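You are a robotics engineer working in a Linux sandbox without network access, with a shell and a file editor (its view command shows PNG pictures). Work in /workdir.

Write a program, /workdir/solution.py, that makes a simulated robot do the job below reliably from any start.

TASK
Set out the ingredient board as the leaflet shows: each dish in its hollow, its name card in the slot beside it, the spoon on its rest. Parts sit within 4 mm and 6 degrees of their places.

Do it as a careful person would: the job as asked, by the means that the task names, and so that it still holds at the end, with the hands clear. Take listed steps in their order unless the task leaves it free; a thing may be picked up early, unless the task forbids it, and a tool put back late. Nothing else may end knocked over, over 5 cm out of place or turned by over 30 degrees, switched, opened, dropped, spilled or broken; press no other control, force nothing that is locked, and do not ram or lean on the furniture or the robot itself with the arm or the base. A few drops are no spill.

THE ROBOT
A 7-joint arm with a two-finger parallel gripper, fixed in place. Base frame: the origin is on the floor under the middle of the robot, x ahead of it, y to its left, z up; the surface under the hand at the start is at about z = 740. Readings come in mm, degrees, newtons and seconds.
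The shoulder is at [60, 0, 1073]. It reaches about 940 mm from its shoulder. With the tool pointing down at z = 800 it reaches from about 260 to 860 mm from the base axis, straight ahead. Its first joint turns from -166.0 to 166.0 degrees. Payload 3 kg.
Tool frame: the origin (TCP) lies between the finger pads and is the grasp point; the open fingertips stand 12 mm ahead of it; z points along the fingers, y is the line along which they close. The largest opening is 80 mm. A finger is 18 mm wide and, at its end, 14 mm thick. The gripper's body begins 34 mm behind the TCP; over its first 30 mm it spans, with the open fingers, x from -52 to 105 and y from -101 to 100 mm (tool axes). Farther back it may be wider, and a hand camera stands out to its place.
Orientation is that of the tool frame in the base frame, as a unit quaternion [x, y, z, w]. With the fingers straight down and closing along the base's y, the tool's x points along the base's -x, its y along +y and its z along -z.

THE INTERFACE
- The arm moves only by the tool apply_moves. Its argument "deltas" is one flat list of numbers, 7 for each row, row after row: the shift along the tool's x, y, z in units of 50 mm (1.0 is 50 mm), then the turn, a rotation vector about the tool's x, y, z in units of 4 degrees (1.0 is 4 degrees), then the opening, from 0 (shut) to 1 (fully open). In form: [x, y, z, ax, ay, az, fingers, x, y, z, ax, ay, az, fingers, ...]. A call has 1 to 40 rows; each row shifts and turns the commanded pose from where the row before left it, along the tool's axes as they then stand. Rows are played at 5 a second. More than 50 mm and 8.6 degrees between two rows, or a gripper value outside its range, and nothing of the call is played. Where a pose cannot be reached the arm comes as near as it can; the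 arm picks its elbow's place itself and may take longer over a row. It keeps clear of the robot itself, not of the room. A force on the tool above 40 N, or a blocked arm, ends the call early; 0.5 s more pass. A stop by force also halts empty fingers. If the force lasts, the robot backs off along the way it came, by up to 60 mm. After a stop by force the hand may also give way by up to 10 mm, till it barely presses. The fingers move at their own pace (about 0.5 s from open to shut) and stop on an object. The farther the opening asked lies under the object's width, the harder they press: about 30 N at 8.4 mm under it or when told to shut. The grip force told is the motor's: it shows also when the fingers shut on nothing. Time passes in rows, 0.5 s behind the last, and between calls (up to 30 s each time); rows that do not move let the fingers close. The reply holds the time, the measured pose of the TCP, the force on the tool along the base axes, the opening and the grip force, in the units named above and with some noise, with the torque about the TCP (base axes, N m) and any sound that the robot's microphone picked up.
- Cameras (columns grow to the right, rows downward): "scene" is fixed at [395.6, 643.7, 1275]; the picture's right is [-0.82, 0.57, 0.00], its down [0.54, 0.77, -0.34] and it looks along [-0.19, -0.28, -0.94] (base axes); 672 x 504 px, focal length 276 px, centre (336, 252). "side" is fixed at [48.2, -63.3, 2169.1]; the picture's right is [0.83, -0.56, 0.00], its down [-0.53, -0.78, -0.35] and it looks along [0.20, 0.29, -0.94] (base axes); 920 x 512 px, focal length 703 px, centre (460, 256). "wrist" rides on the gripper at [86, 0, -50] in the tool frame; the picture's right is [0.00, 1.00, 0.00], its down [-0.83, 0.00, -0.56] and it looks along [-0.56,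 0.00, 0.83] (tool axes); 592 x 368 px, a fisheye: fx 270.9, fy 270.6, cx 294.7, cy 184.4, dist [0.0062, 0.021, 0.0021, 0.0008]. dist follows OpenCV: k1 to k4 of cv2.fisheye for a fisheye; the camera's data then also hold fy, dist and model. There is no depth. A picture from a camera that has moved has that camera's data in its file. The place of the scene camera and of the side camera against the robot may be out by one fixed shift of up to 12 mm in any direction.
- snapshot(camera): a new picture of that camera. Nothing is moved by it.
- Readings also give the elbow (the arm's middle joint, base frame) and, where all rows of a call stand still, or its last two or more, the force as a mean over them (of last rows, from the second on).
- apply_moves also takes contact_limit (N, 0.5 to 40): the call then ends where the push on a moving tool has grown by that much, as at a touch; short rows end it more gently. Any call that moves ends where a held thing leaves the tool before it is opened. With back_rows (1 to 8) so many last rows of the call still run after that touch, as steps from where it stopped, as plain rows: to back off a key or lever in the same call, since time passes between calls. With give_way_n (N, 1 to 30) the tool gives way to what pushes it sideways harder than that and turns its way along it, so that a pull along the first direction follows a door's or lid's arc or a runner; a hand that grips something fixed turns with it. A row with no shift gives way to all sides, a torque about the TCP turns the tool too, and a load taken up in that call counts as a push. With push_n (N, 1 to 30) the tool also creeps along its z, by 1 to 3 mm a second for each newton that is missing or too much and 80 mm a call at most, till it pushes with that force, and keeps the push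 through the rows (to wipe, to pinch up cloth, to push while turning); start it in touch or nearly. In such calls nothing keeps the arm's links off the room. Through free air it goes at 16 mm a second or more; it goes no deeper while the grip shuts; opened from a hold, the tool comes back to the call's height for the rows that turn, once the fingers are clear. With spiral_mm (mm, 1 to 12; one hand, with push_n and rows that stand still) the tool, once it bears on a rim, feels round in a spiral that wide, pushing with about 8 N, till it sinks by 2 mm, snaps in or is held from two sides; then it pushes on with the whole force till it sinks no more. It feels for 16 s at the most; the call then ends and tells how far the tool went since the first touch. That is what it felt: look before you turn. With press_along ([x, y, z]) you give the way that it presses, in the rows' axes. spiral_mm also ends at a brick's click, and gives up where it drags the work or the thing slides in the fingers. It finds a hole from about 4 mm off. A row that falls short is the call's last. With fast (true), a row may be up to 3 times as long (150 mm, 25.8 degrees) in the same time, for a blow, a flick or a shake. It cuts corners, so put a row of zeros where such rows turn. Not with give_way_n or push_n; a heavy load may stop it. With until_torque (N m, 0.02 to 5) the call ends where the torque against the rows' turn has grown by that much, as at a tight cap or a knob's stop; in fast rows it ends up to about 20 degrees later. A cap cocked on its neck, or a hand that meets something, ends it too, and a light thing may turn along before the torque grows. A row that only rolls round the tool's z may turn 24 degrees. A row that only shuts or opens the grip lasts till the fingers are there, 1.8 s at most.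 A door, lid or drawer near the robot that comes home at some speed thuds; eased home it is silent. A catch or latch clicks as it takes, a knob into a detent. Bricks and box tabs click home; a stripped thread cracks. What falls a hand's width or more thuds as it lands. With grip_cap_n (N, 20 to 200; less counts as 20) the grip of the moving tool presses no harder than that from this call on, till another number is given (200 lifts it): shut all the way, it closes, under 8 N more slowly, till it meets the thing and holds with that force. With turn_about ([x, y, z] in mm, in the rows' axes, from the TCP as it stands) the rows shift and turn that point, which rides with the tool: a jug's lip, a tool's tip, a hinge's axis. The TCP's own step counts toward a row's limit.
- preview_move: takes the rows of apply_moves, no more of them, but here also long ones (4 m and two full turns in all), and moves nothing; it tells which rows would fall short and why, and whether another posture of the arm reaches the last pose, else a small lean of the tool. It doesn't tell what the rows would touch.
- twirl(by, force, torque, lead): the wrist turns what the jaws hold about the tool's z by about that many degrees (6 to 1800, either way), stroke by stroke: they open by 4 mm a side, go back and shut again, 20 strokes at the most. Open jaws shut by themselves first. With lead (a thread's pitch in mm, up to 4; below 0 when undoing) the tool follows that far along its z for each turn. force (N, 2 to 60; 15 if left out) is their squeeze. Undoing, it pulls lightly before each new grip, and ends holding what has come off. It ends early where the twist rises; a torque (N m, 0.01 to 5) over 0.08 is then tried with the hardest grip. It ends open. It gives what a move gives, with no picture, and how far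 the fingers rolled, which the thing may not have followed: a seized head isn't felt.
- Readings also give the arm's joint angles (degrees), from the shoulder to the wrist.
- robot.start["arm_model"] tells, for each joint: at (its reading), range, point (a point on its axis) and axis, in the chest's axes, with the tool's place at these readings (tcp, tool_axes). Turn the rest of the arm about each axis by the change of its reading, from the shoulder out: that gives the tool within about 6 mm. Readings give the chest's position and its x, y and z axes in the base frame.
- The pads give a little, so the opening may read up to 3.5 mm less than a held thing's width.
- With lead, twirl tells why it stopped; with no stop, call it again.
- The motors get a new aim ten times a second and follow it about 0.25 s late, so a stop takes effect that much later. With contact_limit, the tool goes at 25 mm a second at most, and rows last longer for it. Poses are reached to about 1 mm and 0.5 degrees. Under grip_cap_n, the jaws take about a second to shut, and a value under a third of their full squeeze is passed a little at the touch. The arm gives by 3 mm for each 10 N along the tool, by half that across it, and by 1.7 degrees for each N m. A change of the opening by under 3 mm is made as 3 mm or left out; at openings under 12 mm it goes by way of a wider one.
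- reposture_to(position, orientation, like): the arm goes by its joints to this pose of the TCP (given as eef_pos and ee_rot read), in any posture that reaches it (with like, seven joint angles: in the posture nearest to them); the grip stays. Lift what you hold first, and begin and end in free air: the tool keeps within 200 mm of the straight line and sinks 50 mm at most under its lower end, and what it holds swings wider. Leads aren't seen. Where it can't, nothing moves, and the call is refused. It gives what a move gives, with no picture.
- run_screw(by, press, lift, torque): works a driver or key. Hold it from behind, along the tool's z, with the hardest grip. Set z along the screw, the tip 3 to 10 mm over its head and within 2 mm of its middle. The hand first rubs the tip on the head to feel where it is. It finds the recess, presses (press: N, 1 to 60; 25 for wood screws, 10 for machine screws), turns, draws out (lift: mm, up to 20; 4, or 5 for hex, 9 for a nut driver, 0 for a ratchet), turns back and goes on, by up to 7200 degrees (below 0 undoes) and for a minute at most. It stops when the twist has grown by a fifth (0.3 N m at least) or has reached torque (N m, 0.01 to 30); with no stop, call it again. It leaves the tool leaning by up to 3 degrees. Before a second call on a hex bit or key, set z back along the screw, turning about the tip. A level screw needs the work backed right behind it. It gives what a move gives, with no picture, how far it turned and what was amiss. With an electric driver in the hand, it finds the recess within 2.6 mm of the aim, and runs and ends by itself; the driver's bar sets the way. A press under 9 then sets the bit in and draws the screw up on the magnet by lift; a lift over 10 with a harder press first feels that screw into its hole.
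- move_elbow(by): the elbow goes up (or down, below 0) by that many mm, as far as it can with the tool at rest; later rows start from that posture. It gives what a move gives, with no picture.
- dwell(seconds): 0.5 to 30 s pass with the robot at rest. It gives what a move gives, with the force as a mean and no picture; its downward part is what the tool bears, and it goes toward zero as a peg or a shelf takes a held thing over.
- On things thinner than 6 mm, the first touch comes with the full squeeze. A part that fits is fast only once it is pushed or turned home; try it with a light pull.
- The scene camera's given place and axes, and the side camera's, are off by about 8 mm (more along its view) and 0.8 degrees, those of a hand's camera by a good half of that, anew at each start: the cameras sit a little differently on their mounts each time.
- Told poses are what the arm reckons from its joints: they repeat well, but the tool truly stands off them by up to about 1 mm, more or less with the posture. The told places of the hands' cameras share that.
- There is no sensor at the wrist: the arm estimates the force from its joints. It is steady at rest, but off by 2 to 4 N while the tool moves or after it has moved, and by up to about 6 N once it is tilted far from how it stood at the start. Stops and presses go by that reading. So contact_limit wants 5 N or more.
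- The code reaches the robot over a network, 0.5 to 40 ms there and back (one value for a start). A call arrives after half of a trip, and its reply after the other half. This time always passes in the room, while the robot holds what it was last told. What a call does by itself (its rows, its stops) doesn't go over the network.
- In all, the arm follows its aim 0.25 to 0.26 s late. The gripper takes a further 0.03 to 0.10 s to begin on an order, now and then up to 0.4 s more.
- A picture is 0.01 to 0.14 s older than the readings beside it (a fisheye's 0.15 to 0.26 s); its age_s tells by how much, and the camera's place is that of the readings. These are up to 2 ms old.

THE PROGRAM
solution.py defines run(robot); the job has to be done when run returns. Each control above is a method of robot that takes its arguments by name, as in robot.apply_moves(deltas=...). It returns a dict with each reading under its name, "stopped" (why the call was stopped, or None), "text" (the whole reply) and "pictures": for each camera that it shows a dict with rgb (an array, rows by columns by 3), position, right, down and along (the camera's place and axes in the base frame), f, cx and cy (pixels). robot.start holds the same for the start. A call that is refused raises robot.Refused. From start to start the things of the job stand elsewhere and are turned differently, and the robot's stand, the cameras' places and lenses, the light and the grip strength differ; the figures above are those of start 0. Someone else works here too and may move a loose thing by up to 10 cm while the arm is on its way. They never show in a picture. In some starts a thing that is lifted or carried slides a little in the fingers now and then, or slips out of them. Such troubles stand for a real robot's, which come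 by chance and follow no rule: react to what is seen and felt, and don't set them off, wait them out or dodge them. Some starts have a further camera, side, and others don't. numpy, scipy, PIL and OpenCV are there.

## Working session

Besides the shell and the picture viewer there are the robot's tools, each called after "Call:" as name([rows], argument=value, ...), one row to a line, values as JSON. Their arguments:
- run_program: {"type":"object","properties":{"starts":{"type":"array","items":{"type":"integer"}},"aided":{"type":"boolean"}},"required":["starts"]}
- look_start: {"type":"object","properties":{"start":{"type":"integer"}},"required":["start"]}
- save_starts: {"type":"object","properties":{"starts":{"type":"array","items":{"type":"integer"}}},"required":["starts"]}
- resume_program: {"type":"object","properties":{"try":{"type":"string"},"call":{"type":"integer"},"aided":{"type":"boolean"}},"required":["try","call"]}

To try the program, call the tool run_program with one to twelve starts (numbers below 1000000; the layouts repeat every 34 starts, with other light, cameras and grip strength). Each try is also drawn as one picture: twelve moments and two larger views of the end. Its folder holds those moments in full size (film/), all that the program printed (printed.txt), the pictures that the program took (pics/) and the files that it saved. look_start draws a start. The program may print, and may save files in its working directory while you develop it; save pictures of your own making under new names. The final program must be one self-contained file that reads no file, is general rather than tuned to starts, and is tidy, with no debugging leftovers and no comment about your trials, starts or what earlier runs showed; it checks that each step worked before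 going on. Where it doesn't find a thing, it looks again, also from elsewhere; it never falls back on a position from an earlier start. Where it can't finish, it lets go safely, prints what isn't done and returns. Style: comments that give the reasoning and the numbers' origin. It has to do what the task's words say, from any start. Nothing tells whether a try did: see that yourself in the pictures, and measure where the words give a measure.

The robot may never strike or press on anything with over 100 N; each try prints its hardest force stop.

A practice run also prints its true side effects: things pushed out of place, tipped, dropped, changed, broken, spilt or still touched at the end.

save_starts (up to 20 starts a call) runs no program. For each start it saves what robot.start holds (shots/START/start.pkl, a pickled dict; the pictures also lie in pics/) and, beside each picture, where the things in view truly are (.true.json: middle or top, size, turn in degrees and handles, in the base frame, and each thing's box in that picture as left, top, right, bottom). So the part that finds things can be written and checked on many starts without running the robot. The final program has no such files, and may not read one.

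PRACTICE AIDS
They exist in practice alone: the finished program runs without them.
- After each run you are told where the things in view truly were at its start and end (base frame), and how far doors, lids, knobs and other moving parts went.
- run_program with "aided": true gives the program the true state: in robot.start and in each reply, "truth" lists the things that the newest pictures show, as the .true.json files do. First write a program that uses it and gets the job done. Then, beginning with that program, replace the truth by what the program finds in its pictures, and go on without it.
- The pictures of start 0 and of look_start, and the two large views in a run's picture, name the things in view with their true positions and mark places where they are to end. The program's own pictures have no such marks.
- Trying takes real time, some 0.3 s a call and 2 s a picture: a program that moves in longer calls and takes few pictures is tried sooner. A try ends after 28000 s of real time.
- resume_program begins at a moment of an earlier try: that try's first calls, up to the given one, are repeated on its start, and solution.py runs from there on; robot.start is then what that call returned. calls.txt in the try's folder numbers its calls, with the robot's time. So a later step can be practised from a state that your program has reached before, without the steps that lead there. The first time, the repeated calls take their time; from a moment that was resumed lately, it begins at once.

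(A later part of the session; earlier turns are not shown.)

```bash
cd /workdir; cat src/p1_head.py src/p3_arm.py
```

```text
"""Set out the ingredient board as its leaflet shows: the dishes, then the name cards, then the spoon.

The fixed cameras only say roughly where the board is. The hand camera is then calibrated on the
board's seven slots and does all the measuring. Every thing is looked at again just before it is
gripped, in the hand before it is set down, and in its place afterwards.

Units are mm, degrees and newtons; positions are in the robot's base frame unless said otherwise.
"""
from contextlib import suppress
from dataclasses import dataclass
from functools import cached_property
from itertools import product

import cv2
import numpy as np
from scipy import ndimage
from scipy.optimize import least_squares
from scipy.spatial.transform import Rotation

# ---------------------------------------------------------------------------------------------
# The things, as measured in calibrated hand-camera pictures and by touch
# ---------------------------------------------------------------------------------------------

TABLE_Z = 740.0                  # given with the task
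TRAY_Z = TABLE_Z + 4.0           # the trays' floor, on which the dishes and the cards stand
BOARD_Z = TABLE_Z + 17.7         # the board's top
BOARD_HALF = (220.0, 165.0)
HOLLOW_DEPTH = 10.0
SLOT_DEPTH = 10.0
SLOT_LENGTH = 48.3
SLOT_PLAY = 0.7                  # of a card in its slot, to either side
SLOT_ENDS = ((-SLOT_LENGTH / 2, 0.0, 0.0), (SLOT_LENGTH / 2, 0.0, 0.0))

# The leaflet's plan, in the board's axes: x to the right, y to the back, the spoon rest in front.
HOLLOWS = {"tomato": (-125, 88), "potato": (0, 60), "chilli": (125, 88), "ginger": (-164.5, -3),
           "onion": (164.5, -3), "fenugreek": (-68.7, -65.6), "carrot": (68.7, -65.6)}
SLOTS = {"tomato": (-125, 145.5), "potato": (0, 145.5), "chilli": (125, 145.5),
         "ginger": (-175, -65.5), "onion": (175, -65.5), "fenugreek": (-54.8, -145.5),
         "carrot": (50, -145.5)}
REST = (152.0, -145.8)           # the spoon's middle; its bowl points along the board's x
REST_RISE = 7.3                  # the floor of the rest's forks over the board's top
NAMES = tuple(HOLLOWS)


@dataclass(frozen=True)
class DishSize:
    radius: float                # over the rim
    height: float
    line_radius: float           # of the dark line that the glass rim shows as
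    line_height: float


LARGE = DishSize(60.0, 54.0, 58.3, 53.0)
SMALL = DishSize(38.0, 42.0, 36.5, 41.0)
SIZES = {name: LARGE if name in ("potato", "fenugreek", "carrot") else SMALL for name in NAMES}
# The lean at which the fingers carry a dish level: the slope of its wall and its sag in the pads.
LEANS = {"tomato": 8.5, "potato": 10.0, "chilli": 12.0, "ginger": 12.4, "onion": 8.5,
         "fenugreek": 10.0, "carrot": 10.0}

CARD = (46.0, 2.6, 42.0)         # length, thickness, height; the name is on both faces

SPOON_HALF = 62.5
SPOON_HANDLE = 7.0               # its width
SPOON_BOWL = (45.0, 17.5, 11.5)  # the bowl's middle along the spoon, and its half axes
SPOON_RISE = 7.0                 # the handle's underside over the tray, in its cradle there
SPOON_THICK = 5.0

# Colours as hues (see hues) less the board's own, which takes out the light's and camera's cast.
FOOD_HUES = {"tomato": (0.51, -0.08), "potato": (-0.23, 0.01), "chilli": (-0.33, 0.24),
             "ginger": (-0.26, 0.09), "onion": (-0.27, -0.23), "fenugreek": (-0.78, 0.24),
             "carrot": (0.14, 0.02)}
# A card's top edge, lit from above, its face, lit by the wood round it, and the spread about them.
CARD_HUES = {"tomato": ((0.55, -0.15), (0.95, 0.15), 0.27), "potato": ((-0.1, 0.7), (0.07, 1.6), 0.24),
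             "ginger": ((-0.58, -0.68), (-0.3, -0.42), 0.27),
             "onion": ((0.1, -0.7), (0.45, -0.85), 0.36), "fenugreek": ((-0.8, 0.24), (-0.56, 0.5), 0.28),
             "carrot": ((0.3, 0.36), (0.5, 1.1), 0.22)}
CARD_BLUR = 0.2                  # how far its colour spreads beyond a card's faces in a close view
SPOON_HUES = ((-0.18, 0.02), (-0.15, 0.08), 0.065)
FAINT = 0.18                     # the least support for an outline in a distant view (see Sighting)
PROFILE_STEP = 0.25              # between the samples of a profile across an outline

# The leaflet is an A3 sheet that leans back. Its three dark pictures, as (left, right, bottom,
# top) from the sheet's lower left corner, show where it stands.
LEAFLET = (420.0, 297.0)
LEAFLET_LEAN = 29.0
LEAFLET_PANELS = ((15, 135.5, 151, 226), (148.5, 270.5, 30, 109), (282.7, 404.3, 18, 110))

# ---------------------------------------------------------------------------------------------
# The robot, from its description and its arm model
# ---------------------------------------------------------------------------------------------

SHOULDER = np.array([60.0, 0.0, 1073.0])
ARM_STRETCH = 719.4              # shoulder to wrist with the elbow straight: 326.6 + 392.8
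ARM_FOLDED = 215.0               # the same with the elbow shut, with 25 mm to spare
WRIST_BACK, WRIST_ASIDE = 207.0, 88.0   # from the TCP to the wrist's middle
WRIST_MIDDLE, WRIST_RANGE = 45.0, 164.0  # the last joint's range, as the tool's heading less its bearing
FULL_OPENING = 80.0
FINGER_TIP = 12.0
PAD_TIP = (9.0, 8.9, 9.25)       # the black pad's outer corner, in a finger whose face is at y = 0
TOUCH = 6.0                      # the force reading wanders by 2 to 4 N while the tool moves
RIMS_Z = BOARD_Z - HOLLOW_DEPTH + LARGE.height   # nothing but the leaflet stands higher
TRAVEL_Z = RIMS_Z + 83.0         # the empty hand travels here, with a good view of what is under it
LONGEST_SLIDE = 15.0             # a thing that slid farther in the fingers would have left them
UP = np.array([0.0, 0.0, 1.0])


class Trouble(Exception):
    """A step did not work; the message says what was seen or felt."""



# ---------------------------------------------------------------------------------------------
# The arm
# ---------------------------------------------------------------------------------------------

def attitude(tool):
    """A tool pose's heading, counted within the last joint's range, and its lean in that heading."""
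    axis = np.cross(-UP, tool.R[:, 2])
    lean = axis / (np.linalg.norm(axis) + 1e-12) * tool.tilt
    middle = bearing(tool.p) + WRIST_MIDDLE
    heading = middle + wrap(angle_of(-(turn(-lean) @ tool.R)[:, 0]) - middle)
    return heading, turn(-UP * heading) @ lean


def spare_reach(tool):
    """How far the arm is from being stretched straight at this pose."""
    z = tool.R[:, 2]
    span = tool.p - WRIST_BACK * z - SHOULDER
    return ARM_STRETCH - np.hypot(span @ z, np.linalg.norm(np.cross(span, z)) - WRIST_ASIDE)


def spare_roll(tool):
    """How far the last joint is from the end of its range at this pose."""
    return WRIST_RANGE - abs(wrap(attitude(tool)[0] - bearing(tool.p) - WRIST_MIDDLE))


def within_reach(tool, spare=15.0):
    """The pose, drawn toward the robot as far as it takes to leave the elbow a little bent."""
    for _ in range(20):
        tool = tool.shifted(-max(spare - spare_reach(tool), 0.0) * level(bearing(tool.p)))
    return tool


def eased(count):
    """The share of a move done after each row, at least count rows, starting and ending gently."""
    rows = np.arange(1, count + 1 + (2 if count > 1 else 0))
    speed = np.minimum(np.minimum(rows, rows[::-1]) / 3.0, 1.0)
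    return np.cumsum(speed) / speed.sum()


class Arm:
    """Moves to poses in the base frame, keeps the latest readings and takes hand-camera views."""

    def __init__(self, robot):
        self.robot = robot
        self.mount, self.board_hue = np.zeros(6), np.zeros(2)
        self._read(robot.start)
        self.aim, self.opening = self.tool, self.width

    def _read(self, reply):
        self.tool = Pose(np.array(reply["eef_pos"], float), Rotation.from_quat(reply["ee_rot"]).as_matrix())
        self.width, self.joints, self.stopped = reply["gripper_width"], reply["joint angles"], reply["stopped"]

    def _play(self, poses, **options):
        """Pass through poses a row apart. Returns False if the robot ended the move early."""
        for first in range(0, len(poses), 40):
            deltas = []
            for pose in poses[first:first + 40]:
                row = self.aim.inverse() @ pose
                deltas += [*row.p / 50, *rotvec_of(row.R) / 4, min(self.opening / FULL_OPENING, 1.0)]
                self.aim = pose
            self._read(self.robot.apply_moves(deltas=[float(d) for d in deltas], **options))
            if self.stopped:
                self.aim = self.tool
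                return False
        # Rows count from the robot's own aim, which drifts from ours by up to 1 mm, while a pose is
        # met to 0.5 mm: a third of each small miss is put down to drift.
        miss = self.aim.inverse() @ self.tool
        share = 0.35 if np.linalg.norm(miss.p) < 3 else 1.0
        self.aim = self.aim.nudged(share * np.concatenate([miss.p, rotvec_of(miss.R)]))
        return True

    def _way(self, goal, step, swing):
        """Poses along the straight line to a goal, bent inward where that would be out of reach.
        Heading and lean are blended apart, so the wrist turns the way its range allows and a held
        dish stays level."""
        (heading, lean), (end_heading, end_lean) = attitude(self.aim), attitude(goal)
        turning = np.hypot(end_heading - heading, np.linalg.norm(end_lean - lean))
        count = int(np.ceil(max(np.linalg.norm(goal.p - self.aim.p) / step, turning / swing, 1)))
        spare = min(spare_reach(self.aim), spare_reach(goal), 15.0) - 0.1
        while True:
            poses = [within_reach(Pose(self.aim.p + s * (goal.p - self.aim.p),
                                       turn(UP * (heading + s * (end_heading - heading)))
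                                       @ turn(lean + s * (end_lean - lean)) @ pointing_down(0)), spare)
                     for s in eased(count)]
            rows = [before.inverse() @ after for before, after in zip([self.aim] + poses, poses)]
            if all(np.linalg.norm(row.p) < 48 and np.linalg.norm(rotvec_of(row.R)) < 8.4 for row in rows):
                return poses         # the robot's limits for a row are 50 mm and 8.6 degrees
            count += 1

    def go(self, goal, step=45.0, within=5.0):
        """Move through free air, by at most step mm a row, and make sure of arriving."""
        if not self._play(self._way(goal, step, 8.0) + [goal]):
            raise Trouble(f"a move was stopped: {self.stopped}")
        miss = goal.inverse() @ self.tool
        if np.linalg.norm(miss.p) > within or np.linalg.norm(rotvec_of(miss.R)) > 0.6 * within:
            raise Trouble("the arm could not reach a pose")

    def feel(self, goal, step=3.0):
        """Move slowly until the goal is reached or something is touched. True on a touch."""
        return not self._play(self._way(goal, step, 2.0), contact_limit=TOUCH)

    def rise(self, z, step=25.0):
        """Go straight up to this height, if the tool is lower."""
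        if self.aim.p[2] < z - 2:
            self.go(within_reach(Pose(at_height(self.aim.p, z), self.aim.R), 1.0), step)

    @property
    def twisted(self):
        """The arm places its elbow itself, and over many moves that can creep round till a joint is
        at its stop. In the plain posture the third joint stays within 45 degrees."""
        return abs(self.joints[2]) > 55

    def untwist(self):
        """Back to the plain posture, with the elbow over the line from the shoulder to the hand."""
        tool, joints = self.tool, self.joints
        plain = [bearing(tool.p), 20, 0, joints[3], 0, joints[5], bearing(tool.p) - attitude(tool)[0]]
        with suppress(self.robot.Refused):
            self._read(self.robot.reposture_to(position=tool.p.tolist(), like=[float(a) for a in plain],
                                               orientation=Rotation.from_matrix(tool.R).as_quat().tolist()))
        self.aim = self.tool

    def set_opening(self, opening):
        self.opening = opening
        self._play([self.aim] * 3)

    def unclasp(self, least):
        """Open clear of whatever is between the pads, which may be 3.5 mm wider than they read."""
        self.set_opening(max(least, self.width + 9.0))

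    @property
    def holding(self):
        """Shut on nothing the fingers read 0, and on the thinnest thing here about 2."""
        return self.opening == 0 and self.width > 1.0

    def look(self):
        """A hand-camera view. The camera's picture is up to 0.26 s old, so the arm rests first."""
        self._read(self.robot.dwell(seconds=0.5))
        picture = self.robot.snapshot(camera="wrist")["pictures"]["wrist"]
        return View(picture, self.tool, self.width, self.board_hue).mount(self.mount)
```

```bash
cd /workdir; cat src/p5_things.py
```

```text
# ---------------------------------------------------------------------------------------------
# The things to be set out. Each has its frame in the middle of its foot, with z up, and tells:
#   approach, release   the fingers' opening on the way to it, and on leaving it
#   drop, headroom      how high over its place it is let go, and over the rims it is carried
#   least_support       how clearly its outline has to show; seated_support is that in its place
#   hidden, pivot       the height below which its outline may be covered, and about which it tips
#   standing, fallen, seated   how far a guess of its pose may be out (see fit_outline)
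#   perches             the heights over the trays at which it is sought after a fall
#   leeway              how far off its place it may be seen to sit: the task's 4 mm less the
#                       measure's error, but more for a card, which its slot holds to 1.3 mm
# ---------------------------------------------------------------------------------------------

def box_gap(points, low, high):
    """The distance of points from a box; below 0 inside it."""
    beyond = np.maximum(np.asarray(low) - points, points - np.asarray(high))
    return np.linalg.norm(np.maximum(beyond, 0), axis=-1) + np.minimum(beyond.max(-1), 0)


def rolled(pose, angle, pivot):
    """A pose rolled about its own x, through a point this high over its foot."""
    return pose @ Pose(UP * pivot, turn([angle, 0, 0])) @ upright(-UP * pivot)


class Dish:
    """Pinched by its rim, one finger inside: the large ones are wider than the gripper opens."""
    approach, release, drop, headroom = 24.0, 16.0, 0.0, 20.0
    least_support, seated_support, hidden = 0.35, 0.3, 0.0
    standing, fallen, seated = (4, 4, 1, 0, 0, 0), (7, 7, 7, 12, 12, 0), (3, 3, 0.7, 1.2, 1.2, 0)
    perches, leeway = (0, 20, 40), 3.3

    def __init__(self, name):
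        self.name, self.label, self.size, self.pose = name, f"{name} dish", SIZES[name], None
        self.height = self.pivot = self.size.height

    def place(self, board):
        return board @ upright([*HOLLOWS[self.name], -HOLLOW_DEPTH])

    def gap(self, points):
        q = self.pose.local(points)
        flat = np.stack([np.hypot(q[..., 0], q[..., 1]), q[..., 2]], -1)
        return box_gap(flat, (-np.inf, -np.inf), (self.size.radius, self.size.height))

    def holds(self):
        """(cost, the tool in the thing's frame). The TCP is 6 mm under the rim: 3 mm deeper the
        inner finger would meet the food."""
        pinch = np.array([self.size.radius - 3.0, 0.0, self.size.height - 6.0])
        return [(0.15 * abs(pitch), Pose(pinch, leaning(pointing_down(side, pitch), level(180), LEANS[self.name])))
                for side in (90, -90) for pitch in (0, 15, -15, 30)]

    def stances(self, pose, picking):
        """(cost, pose) for the poses that are as good as this one."""
        return [(0.0, pose @ upright(np.zeros(3), yaw)) for yaw in range(0, 360, 10)]

    def guesses(self, pose, spread):
        """The poses from which to fit the outline."""
        return [pose]

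    def falls(self, pose):
        """How it may lie after a fall at this spot: propped by its foot at any lean."""
        middle = UP * self.height / 2
        return [Pose(pose.point(middle), leaning(pose.R, level(way), lean)) @ upright(-middle)
                for lean, way in [(0, 0), *product((25, 48), range(0, 360, 45))]]

    def clashes(self, pose, other):
        """Whether another thing rules this pose out. A fallen dish can sit inside another."""
        return isinstance(other, Dish) and np.linalg.norm(other.pose.p - pose.p) < 15

    def held(self, view, hold):
        """A slide along the fingers is felt on setting down, and the hollow centres the dish."""
        return hold

    edge = staticmethod(dark_line)

    def image(self, view):
        return view.shade

    def outline(self, camera):
        """Points on the outline as a camera at this place sees it, its direction and its outside."""
        outward = np.array([level(angle) for angle in range(0, 360, 5)])
        return outward * self.size.line_radius + UP * self.size.line_height, np.cross(UP, outward), outward

    def has_its_colour(self, views, pose):
        """Whether a dish at this pose holds its food. Hues vary by 0.05; two foods differ by 0.17 or more."""
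        disc = plan_grid(30, 30, 3).reshape(-1, 3)
        disc = disc[np.linalg.norm(disc, axis=1) < 0.45 * self.size.radius] + UP * self.size.height / 2
        samples = np.concatenate([rgb[seen] for rgb, seen in (view.sample(pose.point(disc)) for view in views)])
        return (len(samples) >= 15
                and np.linalg.norm(hues(samples.mean(0)) - views[0].board_hue - FOOD_HUES[self.name]) < 0.11)

    def candidates(self, views, area, half):
        """Poses where there is food of this colour, in pieces, with a dark ring round it."""
        step, size = 2.5, self.size
        radius = np.linalg.norm(plan_grid(70, 70, step), axis=-1)
        middle, apart = radius < 0.5 * size.radius, np.abs(radius - size.line_radius)
        dark = [np.minimum(cv2.morphologyEx(view.shade, cv2.MORPH_BLACKHAT, np.ones((9, 9))), 0.6) for view in views]
        rim, food = (area.shifted(UP * height) for height in (size.line_height, size.height / 2))
        ring = matched(merged_plan(views, dark, rim, half, step), apart < 2, (apart > 3.5) & (apart < 6.5))
        pieces = matched(merged_plan(views, dark, food, half, step), middle, 0 * middle)
        rgb = np.stack([matched(merged_plan(views, [view.rgb[..., k] for view in views], food, half, step),
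                                middle, 0 * middle) for k in range(3)], -1)
        colour = likeness(hues(np.maximum(rgb, 0)) - views[0].board_hue, *[FOOD_HUES[self.name]] * 2, 0.13)
        return best_places([colour * (np.maximum(ring, 0) + 0.3 * np.minimum(pieces, 0.12))], [0], area, step, 3)


class Card:
    """Held by its faces. The hand may pitch in the card's plane to reach far."""
    approach, release, drop, headroom = 18.0, 7.8, 5.0, 45.0
    loose = 4.3                  # an opening that frees the card but lets it lean by only 1.5 degrees
    pitches = (0, 10, -10, 20, -20, 30, 40, 48)
    least_support, seated_support, hidden, height, pivot = 0.35, 0.42, 13.0, CARD[2], 10.0
    standing, fallen, seated = (3, 4, 0, 0, 0, 3), (6, 6, 8, 15, 15, 15), (1.5, 1.5, 1, 4, 1, 1)
    perches, leeway = (0,), 4.5

    def __init__(self, name):
        self.name, self.label, self.pose = name, f"{name} card", None

    def place(self, board):
        return slot_frame(board, self.name).shifted(-UP * SLOT_DEPTH)

    def outward(self, board):
        """The direction across its slot that leads away from its dish."""
        return board.R[:, 1] * np.sign(SLOTS[self.name][1] - HOLLOWS[self.name][1])

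    def gap(self, points):
        return box_gap(self.pose.local(points), (-CARD[0] / 2, -CARD[1] / 2, 0), (CARD[0] / 2, CARD[1] / 2, CARD[2]))

    def holds(self):
        """With the TCP 5 mm under the top the whole pads bear. A hold higher up or off the middle
        leaves more room beside the dish and the leaflet."""
        return [(0.15 * abs(pitch) + 1.0 * (5 - depth) + 0.5 * abs(x),
                 Pose(np.array([x, 0.0, CARD[2] - depth]), pointing_down(side, pitch)))
                for depth, x, side, pitch in product((5, 2, -1), (0, 13, -13), (0, 180), self.pitches)]

    def stances(self, pose, picking):
        """A slot leaves a card 8 degrees of play. Let go at over 3.5, it would not stand upright.
        Its front goes to the board's front, unless the hand lacks the room: both faces read alike."""
        if picking:
            return [(3.0 * abs(roll), rolled(pose, roll, SLOT_DEPTH - 3)) for roll in (0, 2.5, -2.5, 5, -5)]
        return [(price + 6.0 * abs(roll), rolled(pose @ upright(np.zeros(3), yaw), roll, 2.0))
                for price, yaw in ((0.0, 0), (12.0, 180)) for roll in (0, 1.5, -1.5)]

    def guesses(self, pose, spread):
        """A leaning card shows other edges than an upright one, so a fit is begun from each."""
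        return [rolled(pose, roll, SLOT_DEPTH / 2) for roll in ((0, -7, 7) if spread[3] else (0,))]

    def falls(self, pose):
        return [pose]

    def clashes(self, pose, other):
        return other.gap(pose.point(UP * self.height / 2)) < 6

    edge = staticmethod(colour_edge)

    def image(self, view):
        if self.name in CARD_HUES:
            return likeness(view.hue, *CARD_HUES[self.name])
        # The black card: its top is grey and its faces are dark, both against lit wood.
        around = cv2.blur(cv2.dilate(cv2.blur(view.shade, (7, 7)), np.ones((25, 25))), (25, 25))
        grey = np.clip(-view.hue.sum(-1), -0.3, 0.5)
        black = np.clip((np.minimum(around - view.shade, 1.2) + 0.9 * grey - 0.55) / 0.4, 0, 1)
        return black * likeness(view.hue, (-0.28, -0.2), (-0.05, 0.1), 0.28)

    def outline(self, camera):
        """The card's edges that lie between a face turned to the camera and one turned away."""
        half, axes = np.array(CARD) / 2 + [0, CARD_BLUR, 0], np.eye(3)
        camera, rows = camera - UP * half[2], []
        for k, (i, j) in enumerate(((1, 2), (0, 2), (0, 1))):
            for a, b in ((1, 1), (1, -1), (-1, 1), (-1, -1)):
                if (a * camera[i] > half[i]) != (b * camera[j] > half[j]):
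                    outward = a * axes[i] + b * axes[j]
                    # The short edges count thrice: seen edge-on, they alone fix where the card ends.
                    for t in np.linspace(-0.9, 0.9, 12) if k != 1 else (-0.2, 0.0, 0.2):
                        rows.append(((outward + t * axes[k] + UP) * half, axes[k], outward))
        return np.array(rows).transpose(1, 0, 2)

    def candidates(self, views, area, half):
        """Upright poses, square to the table, with the card's colour above and below its name."""
        step = 2.0
        x, y = np.abs(plan_grid(40, 40, step)[..., :2]).transpose(2, 0, 1)
        images = [self.image(view) for view in views]
        plan = sum(merged_plan(views, images, area.shifted(UP * z), half, step) for z in (CARD[2] - 3, self.hidden + 1))
        score = matched(plan, (x < 22) & (y < 3), (x > 27) & (x < 36) & (y < 6))
        return best_places([score], [0], area, step, 4)

    def end_shift(self, view, pose):
        """How far along its x the held card's near end lies from that of this pose, or None.

        The camera sees the card edge-on. Going down its near edge, the first change of colour is
        its corner. From nearly overhead that edge is too narrow, and the top's end serves.
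        """
        camera = pose.local(view.pose.p)
        near, away = np.sign(camera[0]), abs(camera[0]) - CARD[0] / 2
        shifts = np.arange(-7, 16, 0.1)
        if away * CARD[2] / (camera[2] - CARD[2]) > 8:
            line = [[near * CARD[0] / 2, 0, -s * camera[2] / (away - min(s, away / 2))] for s in shifts]
        else:
            line = [[near * (CARD[0] / 2 + s), 0, CARD[2] - 0.5] for s in shifts]
        points = np.array(line)[:, None] + [[0, y, 0] for y in (-0.6, -0.2, 0.2, 0.6)]
        # On square roots the grain is the same for all colours: under 0.6, and a corner over 1.
        profile = view.sample(pose.point(points), np.sqrt(view.rgb))[0].mean(1)
        change = 10 * np.linalg.norm(ndimage.gaussian_filter1d(profile, 4, axis=0, order=1), axis=1)
        corners = shifts[(change > 0.7) & (change == ndimage.maximum_filter1d(change, 5)) & (shifts > -5)]
        return near * corners[0] if len(corners) else None


class Spoon:
    """Held across its handle, between the two forks that it lies in."""
    approach, release, drop, headroom = 26.0, 16.0, 0.0, 25.0
    least_support, seated_support, hidden, height, pivot = 0.38, 0.4, -np.inf, SPOON_THICK, 0.0
    standing, fallen, seated = (3, 3, 1, 0, 0, 4), (4, 4, 6, 0, 5, 5), (3, 2, 1, 0, 1.5, 2)
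    perches, leeway = (0, 20, 40), 2.8

    def __init__(self):
        self.name, self.label, self.pose = "spoon", "spoon", None

    def place(self, board):
        return board @ upright([*REST, REST_RISE])

    def gap(self, points):
        half = SPOON_BOWL[2]
        return box_gap(self.pose.local(points), (-SPOON_HALF, -half, -10), (SPOON_HALF, half, SPOON_THICK + 2))

    def holds(self):
        """The forks stand at -43 and 14 along it, and it hangs best from near its middle. The
        fingers' lowest corners reach 4.5 mm under the handle, and stay 2.5 over the tray."""
        return [(0.15 * abs(pitch) + 0.5 * abs(x),
                 Pose(np.array([x, 0.0, fingertip_drop(pitch) - 4.5]), pointing_down(side, pitch)))
                for x in (-3, -24) for side in (0, 180) for pitch in (0, 10, -10, 20, -20, 30)]

    def stances(self, pose, picking):
        return [(0.0, pose)]

    def guesses(self, pose, spread):
        return [pose, pose @ upright(np.zeros(3), 180)]

    def falls(self, pose):
        return [pose]

    def clashes(self, pose, other):
        return other.gap(pose.point(UP * self.height / 2)) < 6

    def held(self, view, hold):
        """The hold as a view of the held spoon shows it."""
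        seen = fit_outline(self, [view], view.tool @ hold.inverse(), (3, 0, 1, 0, 1, 0), view.tool, self.hidden)
        return seen.pose.inverse() @ view.tool if seen.support > 0.55 else hold

    edge = staticmethod(colour_edge)

    def image(self, view):
        return likeness(view.hue, *SPOON_HUES)

    def outline(self, camera):
        middle, length, width = SPOON_BOWL
        rows = [([x, side * SPOON_HANDLE / 2, SPOON_THICK / 2], level(0), level(90 * side))
                for x in np.linspace(-60, 24, 18) for side in (-1, 1)]
        rows += [([-SPOON_HALF, y, SPOON_THICK / 2], level(90), level(180)) for y in (-1.5, 0, 1.5)]
        for angle in range(-150, 151, 10):
            outward = level(angle) / [length, width, 1]
            rows.append((level(angle) * [length, width, 0] + [middle, 0, SPOON_THICK], np.cross(UP, outward), outward))
        return np.array(rows, float).transpose(1, 0, 2)

    def candidates(self, views, area, half):
        step, yaws = 2.0, np.arange(0, 360, 6)
        plan = merged_plan(views, [self.image(view) for view in views], area.shifted(UP * 11), half, step)
        scores = []
        for yaw in yaws:
            x, y = (plan_grid(72, 72, step) @ turn(UP * yaw))[..., :2].transpose(2, 0, 1)
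            beyond = np.minimum(np.maximum(np.abs(x) - SPOON_HALF, np.abs(y) - SPOON_HANDLE / 2),
                                (np.hypot((x - SPOON_BOWL[0]) / SPOON_BOWL[1], y / SPOON_BOWL[2]) - 1) * SPOON_BOWL[2])
            scores.append(matched(plan, beyond < 0, (beyond > 3) & (beyond < 9)))
        return best_places(scores, yaws, area.shifted(UP * SPOON_RISE), step, 3)


def fingertip_drop(pitch):
    """How far under the TCP the lowest corner of the 18 mm wide fingers lies at this pitch."""
    return FINGER_TIP * np.cos(np.radians(pitch)) + 9.0 * abs(np.sin(np.radians(pitch)))


# ---------------------------------------------------------------------------------------------
# Choosing how to hold a thing
# ---------------------------------------------------------------------------------------------

def box_points(low, high, spacing):
    axes = [np.linspace(a, b, int(np.ceil((b - a) / spacing)) + 1) for a, b in zip(low, high)]
    return np.stack(np.meshgrid(*axes), -1).reshape(-1, 3)


# The hand's underside and upper rim and the hand camera's housing, in the tool's axes. All that
# stands on the table is widest at its foot or open to above, so a hand that is clear at the end of
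# a straight descent is clear all the way.
HAND = np.concatenate([box_points((-52, -101, -34), (32, 101, -34), 10),
                       box_points((-52, -101, -126), (32, 101, -126), 45),
                       box_points((60, -25, -75), (105, 25, -30), 13)])


def finger_points(opening):
    """Points on the fingers' tips and along their backs, in the tool's axes."""
    profile = ((0, 12), (7, 12), (14, 12), (14, 3), (14, -2), (14.3, -6), (18.3, -10.6), (21.2, -15), (27, -24))
    return np.array([[x, side * (opening / 2 + y), z] for side in (-1, 1) for x in (-9, 0, 9) for y, z in profile])


class Planner:
    """Weighs tool poses by the arm's reach and by the room that the hand has."""

    def __init__(self, things):
        self.things, self.leaflet = things, None
        self.bumps = []              # grips at which a finger met something that is not modelled here

    def leaflet_gap(self, tool):
        if self.leaflet is None:
            return np.inf
        points = tool.point(np.concatenate([HAND, finger_points(16.0)]))
        return box_gap(self.leaflet.local(points), (0, 0, -100), (*LEAFLET, 0)).min()

    def clearance(self, tool, thing, opening):
        hand = tool.point(HAND)
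        points = np.concatenate([hand, tool.point(finger_points(opening))])
        gaps = [self.leaflet_gap(tool), hand[:, 2].min() - (BOARD_Z + 16)]  # the spoon rest is that high
        gaps += [other.gap(points).min() for other in self.things if other is not thing
                 and other.pose is not None and np.linalg.norm(other.pose.p - tool.p) < 230]
        return min(gaps)

    def cost(self, tool, thing, opening):
        """0 with room all round; it rises within 20 mm of full stretch, 60 mm of being folded,
        50 degrees of the last joint's stop and 14 mm of another thing."""
        reach, roll = spare_reach(tool), spare_roll(tool)
        if reach < 1.5 or roll < 8:
            return np.inf
        gap = self.clearance(tool, thing, opening)
        cramped = ARM_FOLDED + 60 - (ARM_STRETCH - reach)
        return (max(0.0, 20 - reach) ** 2 / 15 + max(0.0, cramped) ** 2 / 150 + max(0.0, 50 - roll) ** 2 / 150
                + max(0.0, 14 - gap) ** 2 / 10 + 8 * max(0.0, 3 - gap))

    def stance(self, thing, pose, hold, picking, heading):
        """Of the poses as good as this one, the best for a hold, and its cost. A leaning thing is
        best taken with the hand upright, and turning far from the present heading counts a little."""
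        options = []
        for cost, stance in thing.stances(pose if picking else pose.shifted(UP * thing.drop), picking):
            tool = stance @ hold
            opening = thing.approach if picking else thing.release
            cost += sum(max(0.0, 40 - 2 * np.linalg.norm(tool.p - bump)) for bump in self.bumps) * picking
            cost += max(self.cost(tool.shifted(back * stance.R[:, 2]), thing, opening)
                        for back in ((0, 30) if pose.tilt > 10 else (0,)))
            options.append((stance, cost + 0.5 * (tool.tilt - hold.tilt) + 0.01 * abs(attitude(tool)[0] - heading)))
        return min(options, key=lambda option: option[1])

    def press(self, card, top, heading):
        """The tool's pose for pressing the shut fingertips on a card's top edge, given as a frame."""
        options = []
        for x, yaw, pitch in product((0, 14, -14), (0, 180), card.pitches):
            tool = top @ Pose(np.array([x, 0.0, fingertip_drop(pitch)]), pointing_down(yaw, pitch))
            options.append((0.15 * abs(pitch) + 0.2 * abs(x) + self.cost(tool, card, 0.0)
                            + 0.01 * abs(attitude(tool)[0] - heading), tool))
        return min(options, key=lambda option: option[0])[1]

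    def grip(self, thing, place, heading):
        """The tool's pose for taking a thing in such a way that it can also be set in its place."""
        options = []
        for cost, hold in thing.holds():
            stance, picking = self.stance(thing, thing.pose, hold, True, heading)
            _, placing = self.stance(thing, place, hold, False, attitude(stance @ hold)[0])
            options.append((cost + picking + placing, stance @ hold, hold))
        cost, tool, hold = min(options, key=lambda option: option[0])
        if not np.isfinite(cost):
            raise Trouble("it is out of reach")
        return tool, hold
```

```bash
cd /workdir; cat src/p4a_board.py src/p4b_outline.py
```

```text
# ---------------------------------------------------------------------------------------------
# Seeing the board and the leaflet
# ---------------------------------------------------------------------------------------------

def rough_board(views):
    """The board to within some 15 mm and 5 degrees, but for a half turn: the red-brown oblong."""
    step = 10.0
    frame = upright([450.0, 0.0, BOARD_Z])
    evidence = 0.0
    for view in views:
        rgb, seen = view.plan(frame, 700, 1100, step, cv2.GaussianBlur(view.rgb, (0, 0), 1.0))
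        hue = hues(rgb)
        # About 0.28 on the board and near 0 on the yellower trays, the table and the arm. Dark
        # cupboards are as red as the board, so what is very dark is left out.
        redness = hue[..., 0] - 0.5 * hue[..., 1]
        lit = rgb.max(-1) > 50
        evidence = evidence + seen * np.where(lit, np.clip((redness - 0.13) / 0.08, -0.4, 1), -0.2)
    evidence = np.asarray(evidence / len(views), np.float32)
    grid = plan_grid(320, 320, step)
    best = (-np.inf, None)
    for yaw in range(0, 180, 3):
        outside = (np.abs(grid @ turn(UP * yaw))[..., :2] - BOARD_HALF).max(-1)
        kernel = np.clip(-outside / step, -1, 1) * (outside < 40)
        score = cv2.filter2D(evidence, -1, (kernel / (kernel > 0).sum()).astype(np.float32),
                             borderType=cv2.BORDER_CONSTANT)
        if score.max() > best[0]:
            best = (score.max(), upright(frame.point(plan_point(score.shape, peak(score), step)), yaw))
    return best[1]


def darkness(red, size):
    """How much darker than its surroundings a mark narrower than size pixels is, from 0 to 1."""
    around = ndimage.uniform_filter(ndimage.grey_closing(ndimage.gaussian_filter(red, 1), size), 5)
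    return 1.0 - red / np.maximum(around, 1.0)


def match_slots(view, rough):
    """The board's pose near a rough one by its pattern of slots, which also tells its front."""
    step = 2.0
    rgb, seen = view.plan(rough, 340, 290, step)
    dark = darkness(rgb[..., 0], (7, 1)) * ndimage.binary_erosion(seen, iterations=4)
    bars = ndimage.uniform_filter(dark, (2, 22))
    # A bar counts only if it ends: long dark edges do not. The spread allows for the scale being
    # a few percent out before the camera is calibrated.
    bars -= 0.5 * (np.roll(bars, 26, 1) + np.roll(bars, -26, 1))
    bars = ndimage.gaussian_filter(ndimage.maximum_filter(np.clip(bars, 0, 0.3), 5), 1.5)
    shifts = plan_grid(100, 100, step)
    best = (-np.inf, None)
    for yaw in np.concatenate([np.arange(-10, 10.1), np.arange(170, 190.1)]):
        score = 0.0
        for x, y in SLOTS.values():
            place = (shifts + turn(UP * yaw) @ [x, y, 0.0]) / step
            score = score + ndimage.map_coordinates(
                bars, [place[..., 1] + bars.shape[0] // 2, place[..., 0] + bars.shape[1] // 2], order=1)
        if score.max() > best[0]:
            best = (score.max(), rough @ upright(shifts[peak(score)], yaw))
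    return best[1]


def slot_frame(board, name):
    return board @ upright([*SLOTS[name], 0.0])


def slot_ends(view, slot, search):
    """The pixels of the two ends of an empty slot within search mm of a frame, or None."""
    step = 0.25
    rgb, seen = view.plan(slot, SLOT_LENGTH / 2 + search + 4, search + 7, step)
    dark = darkness(rgb[..., 0], (41, 1))
    bar = ndimage.uniform_filter(dark, (14, 192), mode="constant")
    mid, reach = np.array(dark.shape) // 2, int(search / step)
    window = bar[mid[0] - reach:mid[0] + reach + 1, mid[1] - reach:mid[1] + reach + 1]
    row, col = mid - reach + peak(window)
    if window.max() < 0.25 or not seen[row - 20:row + 21, col - 108:col + 109].all():
        return None
    across = []                  # the dark line's middle in the slot's left and right half
    for start in (col - 84, col):
        profile = dark[row - 20:row + 21, start:start + 84].mean(1)
        weight = np.clip(profile - profile.min() - 0.35 * np.ptp(profile), 0, None)
        across.append(row - 20 + np.average(np.arange(41), weights=weight + 1e-9))
    along = dark[row - 6:row + 7].mean(0)
    half = np.median(along[col - 80:col + 80]) / 2
    ends = []
    for way in (-1, 1):
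        k = col + 70 * way
        while 0 < k < len(along) - 1 and along[k] > half:
            k += way
        ends.append(k - way * (half - along[k]) / max(along[k - way] - along[k], 1e-3))
    if abs((ends[1] - ends[0]) * step - SLOT_LENGTH) > 3.5:
        return None
    slope = (across[1] - across[0]) / 84
    return view.project(slot.point([plan_point(dark.shape, (np.mean(across) + slope * (k - col), k), step)
                                    for k in ends]))


def slot_as_seen(view, slot):
    """A slot's frame, shifted by the millimetre or so that this view shows it off, or None."""
    found = slot_ends(view, slot, 3.0)
    if found is None:
        return None
    fit = least_squares(lambda x: (view.project(slot.nudged([x[0], x[1], 0, 0, 0, x[2]]).point(SLOT_ENDS))
                                   - found).ravel(), np.zeros(3)).x
    return slot.nudged([fit[0], fit[1], 0, 0, 0, 0]) if np.abs(fit).max() < 2.8 else None


def pad_tips(opening):
    return (np.array(PAD_TIP) + [0, opening / 2, 0]) * [[1, -1, 1], [1, 1, 1]]


def pad_tips_as_seen(views):
    """Where the pads' tips show, in the tool's axes. In several views they stay put while the room
    behind them moves; in a single one only their y is sure, where black meets the white finger."""
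    view, steps = views[0], np.arange(-4, 4.01, 0.1)
    shade = np.median([np.sqrt(view.rgb.mean(-1)) for view in views], 0).astype(np.float32)
    found = pad_tips(view.opening)
    for k, tip in enumerate(pad_tips(view.opening)):
        outward = np.array([0.0, np.sign(tip[1]), 0.0])
        for across, along in ((outward, UP), (UP, outward)):
            points = tip + steps[:, None, None] * across - np.linspace(3, 6, 7)[:, None] * along
            profile = view.sample(view.tool.point(points), shade)[0].mean(1)
            found[k] += across * steps[np.argmax(ndimage.gaussian_filter1d(profile, 4, order=1))]
    return found


def centred(tool, view):
    """A tool pose that allows for the jaws meeting up to 1 mm beside the TCP, as this view shows."""
    beside = np.clip(pad_tips_as_seen([view])[:, 1].mean(), -1.3, 1.3)
    return tool.shifted(-beside * tool.R[:, 1])


def fit_board(views, board, mount=None, names=NAMES, searches=(12, 5, 3)):
    """Fit the board, and the hand camera's mount error unless it is given, to the slots seen.

    The arm's own errors of about 1 mm would pass for errors of the mount, so the last round also
    ties the camera to the fingers. Returns the board, the mount error and how many sightings of
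    slots agree with the two.
    """
    calibrate = mount is None
    mount = np.zeros(6) if calibrate else mount
    agreeing = 0
    for search in searches:
        sightings = [(view, name, slot_ends(view.mount(mount), slot_frame(board, name), search))
                     for view in views for name in names]
        sightings = [s for s in sightings if s[2] is not None]
        if len(sightings) < 2:
            return board, mount, 0
        first, weight = views[0], 10.0 * (calibrate and search == searches[-1])
        pads = first.project(first.tool.point(pad_tips_as_seen(views)))

        def unpack(x):
            return board.nudged([x[0], x[1], 0, 0, 0, x[2]]), mount + x[3:] * calibrate

        def misses(x):
            pose, error = unpack(x)
            pixels = [view.project(slot_frame(pose, name).point(SLOT_ENDS), view.told.nudged(error)) - found
                      for view, name, found in sightings]
            # Weak pulls, scaled to 0.2 px of picture noise, keep what the views leave open near the
            # told values: 6 mm and 0.5 degrees in the mount.
            fingers = first.project(first.tool.point(pad_tips(first.opening)), first.told.nudged(error)) - pads
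            return np.concatenate([np.ravel(pixels), weight * fingers.ravel(),
                                   error * np.repeat([0.03, 0.4], 3), 1e-3 * x])

        fit = least_squares(misses, np.zeros(9), loss="soft_l1", f_scale=0.5)
        board, mount = unpack(fit.x)
        agreeing = int((np.abs(fit.fun[:4 * len(sightings)]).reshape(-1, 4).max(1) < 1.5).sum())
    for view in views:
        view.mount(mount)
    return board, mount, agreeing


def leaflet_frame(foot, yaw):
    """The sheet's frame: x along its foot from the left, y up the sheet, z toward the reader."""
    return upright(at_height(foot, TRAY_Z), yaw) @ Pose(np.zeros(3), turn([90 - LEAFLET_LEAN, 0, 0]))


def find_leaflet(view, table):
    """The leaflet's frame behind the board, by its dark pictures on white paper, or None."""
    inside, outside = [], []
    for left, right, bottom, top in LEAFLET_PANELS:
        for t in np.linspace(0.1, 0.9, 5):
            x, y = left + t * (right - left), bottom + t * (top - bottom)
            for edge, out in (((x, bottom), (0, -1)), ((x, top), (0, 1)),
                              ((left, y), (-1, 0)), ((right, y), (1, 0))):
                inside.append([*(np.array(edge) - 4.0 * np.array(out)), 0.0])
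                outside.append([*(np.array(edge) + 4.0 * np.array(out)), 0.0])
    pairs = np.array([inside, outside])
    shade = np.log(cv2.GaussianBlur(view.rgb[..., 2], (0, 0), 1.0) + 8.0)

    def contrast(feet, yaw):
        points = leaflet_frame(np.zeros(3), table.yaw + yaw).point(pairs)
        values, seen = view.sample(points + (table.point(feet) * [1, 1, 0])[:, None, None], shade)
        return (np.clip(values[:, 1] - values[:, 0], -0.3, 0.8) * seen.all(1)).mean(-1)

    best, around = (-np.inf, None, None), (np.array([-210.0, 260.0, 0.0]), 0.0)
    for half_x, half_y, step, yaws in ((160, 130, 7.0, np.arange(-24, 25, 2.0)),
                                       (8, 8, 1.0, np.arange(-2, 2.1, 0.5))):
        feet = plan_grid(half_x, half_y, step).reshape(-1, 3) + around[0]
        for yaw in yaws + around[1]:
            score = contrast(feet, yaw)
            if score.max() > best[0]:
                best = (score.max(), feet[score.argmax()], yaw)
        around = best[1:]
    return leaflet_frame(table.point(best[1]), table.yaw + best[2]) if best[0] > 0.35 else None



# ---------------------------------------------------------------------------------------------
# Seeing the loose things: a rough place from a plan view, then a fit of the outline
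# ---------------------------------------------------------------------------------------------

def likeness(hue, first, second, tolerance):
    """1 for a hue on the line between two hues, falling off over the tolerance beside it."""
    first, way = np.array(first, np.float32), np.subtract(second, first, dtype=np.float32)
    along = np.clip((hue - first) @ way / max(way @ way, 1e-9), 0, 1)
    apart = np.linalg.norm(hue - first - along[..., None] * way, axis=-1)
    return (1.0 / (1.0 + (apart / tolerance) ** 4)).astype(np.float32)


def merged_plan(views, images, frame, half, step):
    """The mean of the views' images, laid onto a frame's xy plane; 0 where no view sees it."""
    plans = [view.plan(frame, *half, step, image) for view, image in zip(views, images)]
    count = sum(seen.astype(np.float32) for _, seen in plans)
    return sum(values * seen for values, seen in plans) / np.maximum(count, 1)


def matched(plan, inside, outside):
    """The plan's mean under one mask less its mean under another, at each place."""
    kernel = inside / inside.sum() - outside / max(outside.sum(), 1)
    return cv2.filter2D(plan, -1, kernel.astype(np.float32), borderType=cv2.BORDER_CONSTANT)


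def best_places(scores, yaws, frame, step, count):
    """The highest peaks of score plans, one plan for each yaw, as poses at least 25 mm apart."""
    scores = np.asarray(scores)
    score, which = scores.max(0), scores.argmax(0)
    peaks = np.argwhere((score == ndimage.maximum_filter(score, int(50 / step))) & (score > 0))
    peaks = sorted(map(tuple, peaks), key=lambda index: -score[index])[:count]
    return [frame @ upright(plan_point(score.shape, index, step), yaws[which[index]]) for index in peaks]


def dark_line(profiles):
    """How clearly a dark line 3 mm wide lies at each place along brightness profiles."""
    smooth = ndimage.gaussian_filter1d(profiles, 0.6 / PROFILE_STEP, axis=1)
    side = int(3.0 / PROFILE_STEP)
    depth = np.minimum(np.roll(smooth, side, 1), np.roll(smooth, -side, 1)) - smooth
    return np.tanh(np.maximum(depth - 0.03, 0) / 0.45)


def colour_edge(profiles):
    """How clearly a colour ends, going outward, at each place along profiles of its likeness."""
    return np.maximum(-ndimage.gaussian_filter1d(profiles, 0.8 / PROFILE_STEP, axis=1, order=1), -0.03) * 8.0


@dataclass
class Sighting:
    pose: Pose
    support: float               # the mean clearness of the outline where it is in view, 0 to 1
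    views: float                 # how many whole outlines the views show between them


def best_views(thing, views, pose):
    """The views that have a thing's outline in full and look down on it, if there are such. From
    over 52 degrees aside a glass rim no longer shows dark."""
    views = [view for view in views
             if view.sample(pose.point(thing.outline(pose.local(view.pose.p))[0]))[1].mean() > 0.7] or views
    cameras = [pose.local(view.pose.p) for view in views]
    return [view for view, (x, y, z) in zip(views, cameras) if np.hypot(x, y) < 1.3 * z] or views


def fit_outline(thing, views, pose, spread, pivot=None, hidden=0.0):
    """Move a pose till the thing's outline lies best on what the views show.

    spread is how far the pose may be out: three shifts and three turns in the axes of pivot, which
    is the thing's own frame if left out. The outline's lowest part, up to hidden, is not used.
    Profiles are read across the outline once a round, and many small moves are scored on them.
    """
    pivot, spread = pivot or pose, np.asarray(spread, float)
    start, move, random = pivot.inverse() @ pose, np.zeros(6), np.random.default_rng(0)
    images = [thing.image(view) for view in views]
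    places = np.arange(-18, 18.01, PROFILE_STEP)
    for scales in ((1.0, 1.0, 0.5, 0.25), (0.25, 0.12, 0.06), (0.06, 0.03, 0.015)):
        frame = pivot.nudged(move)
        pose, clearness, levers, total = frame @ start, [], [], 0
        for view, image in zip(views, images):
            points, along, outward = thing.outline(pose.local(view.pose.p))
            used = points[:, 2] >= hidden
            points, along, outward = pose.point(points[used]), along[used] @ pose.R.T, outward[used] @ pose.R.T
            across = np.cross(along, points - view.pose.p)
            across *= (np.where((across * outward).sum(1) < 0, -1, 1) / np.linalg.norm(across, axis=1))[:, None]
            profiles, seen = view.sample(points[:, None] + places[:, None] * across[:, None], image)
            seen = ndimage.minimum_filter1d(seen, int(5 / PROFILE_STEP), axis=1)
            kept = seen[:, len(places) // 2]
            clearness.append((thing.edge(profiles) * seen)[kept])
            levers.append(np.hstack([across @ frame.R, np.radians(np.cross(points - frame.p, across) @ frame.R)])[kept])
            total += len(points)
        clearness, levers = np.concatenate(clearness), np.concatenate(levers)
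        if len(levers) < 6:
            return Sighting(pose, 0.0, 0.0)
        change, rows = np.zeros(6), np.arange(len(levers))
        for scale in scales:
            trials = change + np.vstack([np.zeros(6), random.normal(size=(700, 6)) * spread * scale])
            index = np.clip(trials @ levers.T, -15, 15) / PROFILE_STEP + len(places) // 2
            low, part = index.astype(int), index % 1
            support = (clearness[rows, low] * (1 - part) + clearness[rows, low + 1] * part).mean(1)
            best = np.argmax(support - 0.006 * (((move + trials) / np.maximum(spread, 1e-9)) ** 2).sum(1))
            change = trials[best]
        move = move + change
    pose = pivot.nudged(move) @ start
    # Made square again, since rounding errors would treble with each fit that starts from the last.
    return Sighting(Pose(pose.p, turn(rotvec_of(pose.R))), float(support[best]), len(views) * len(levers) / total)
```

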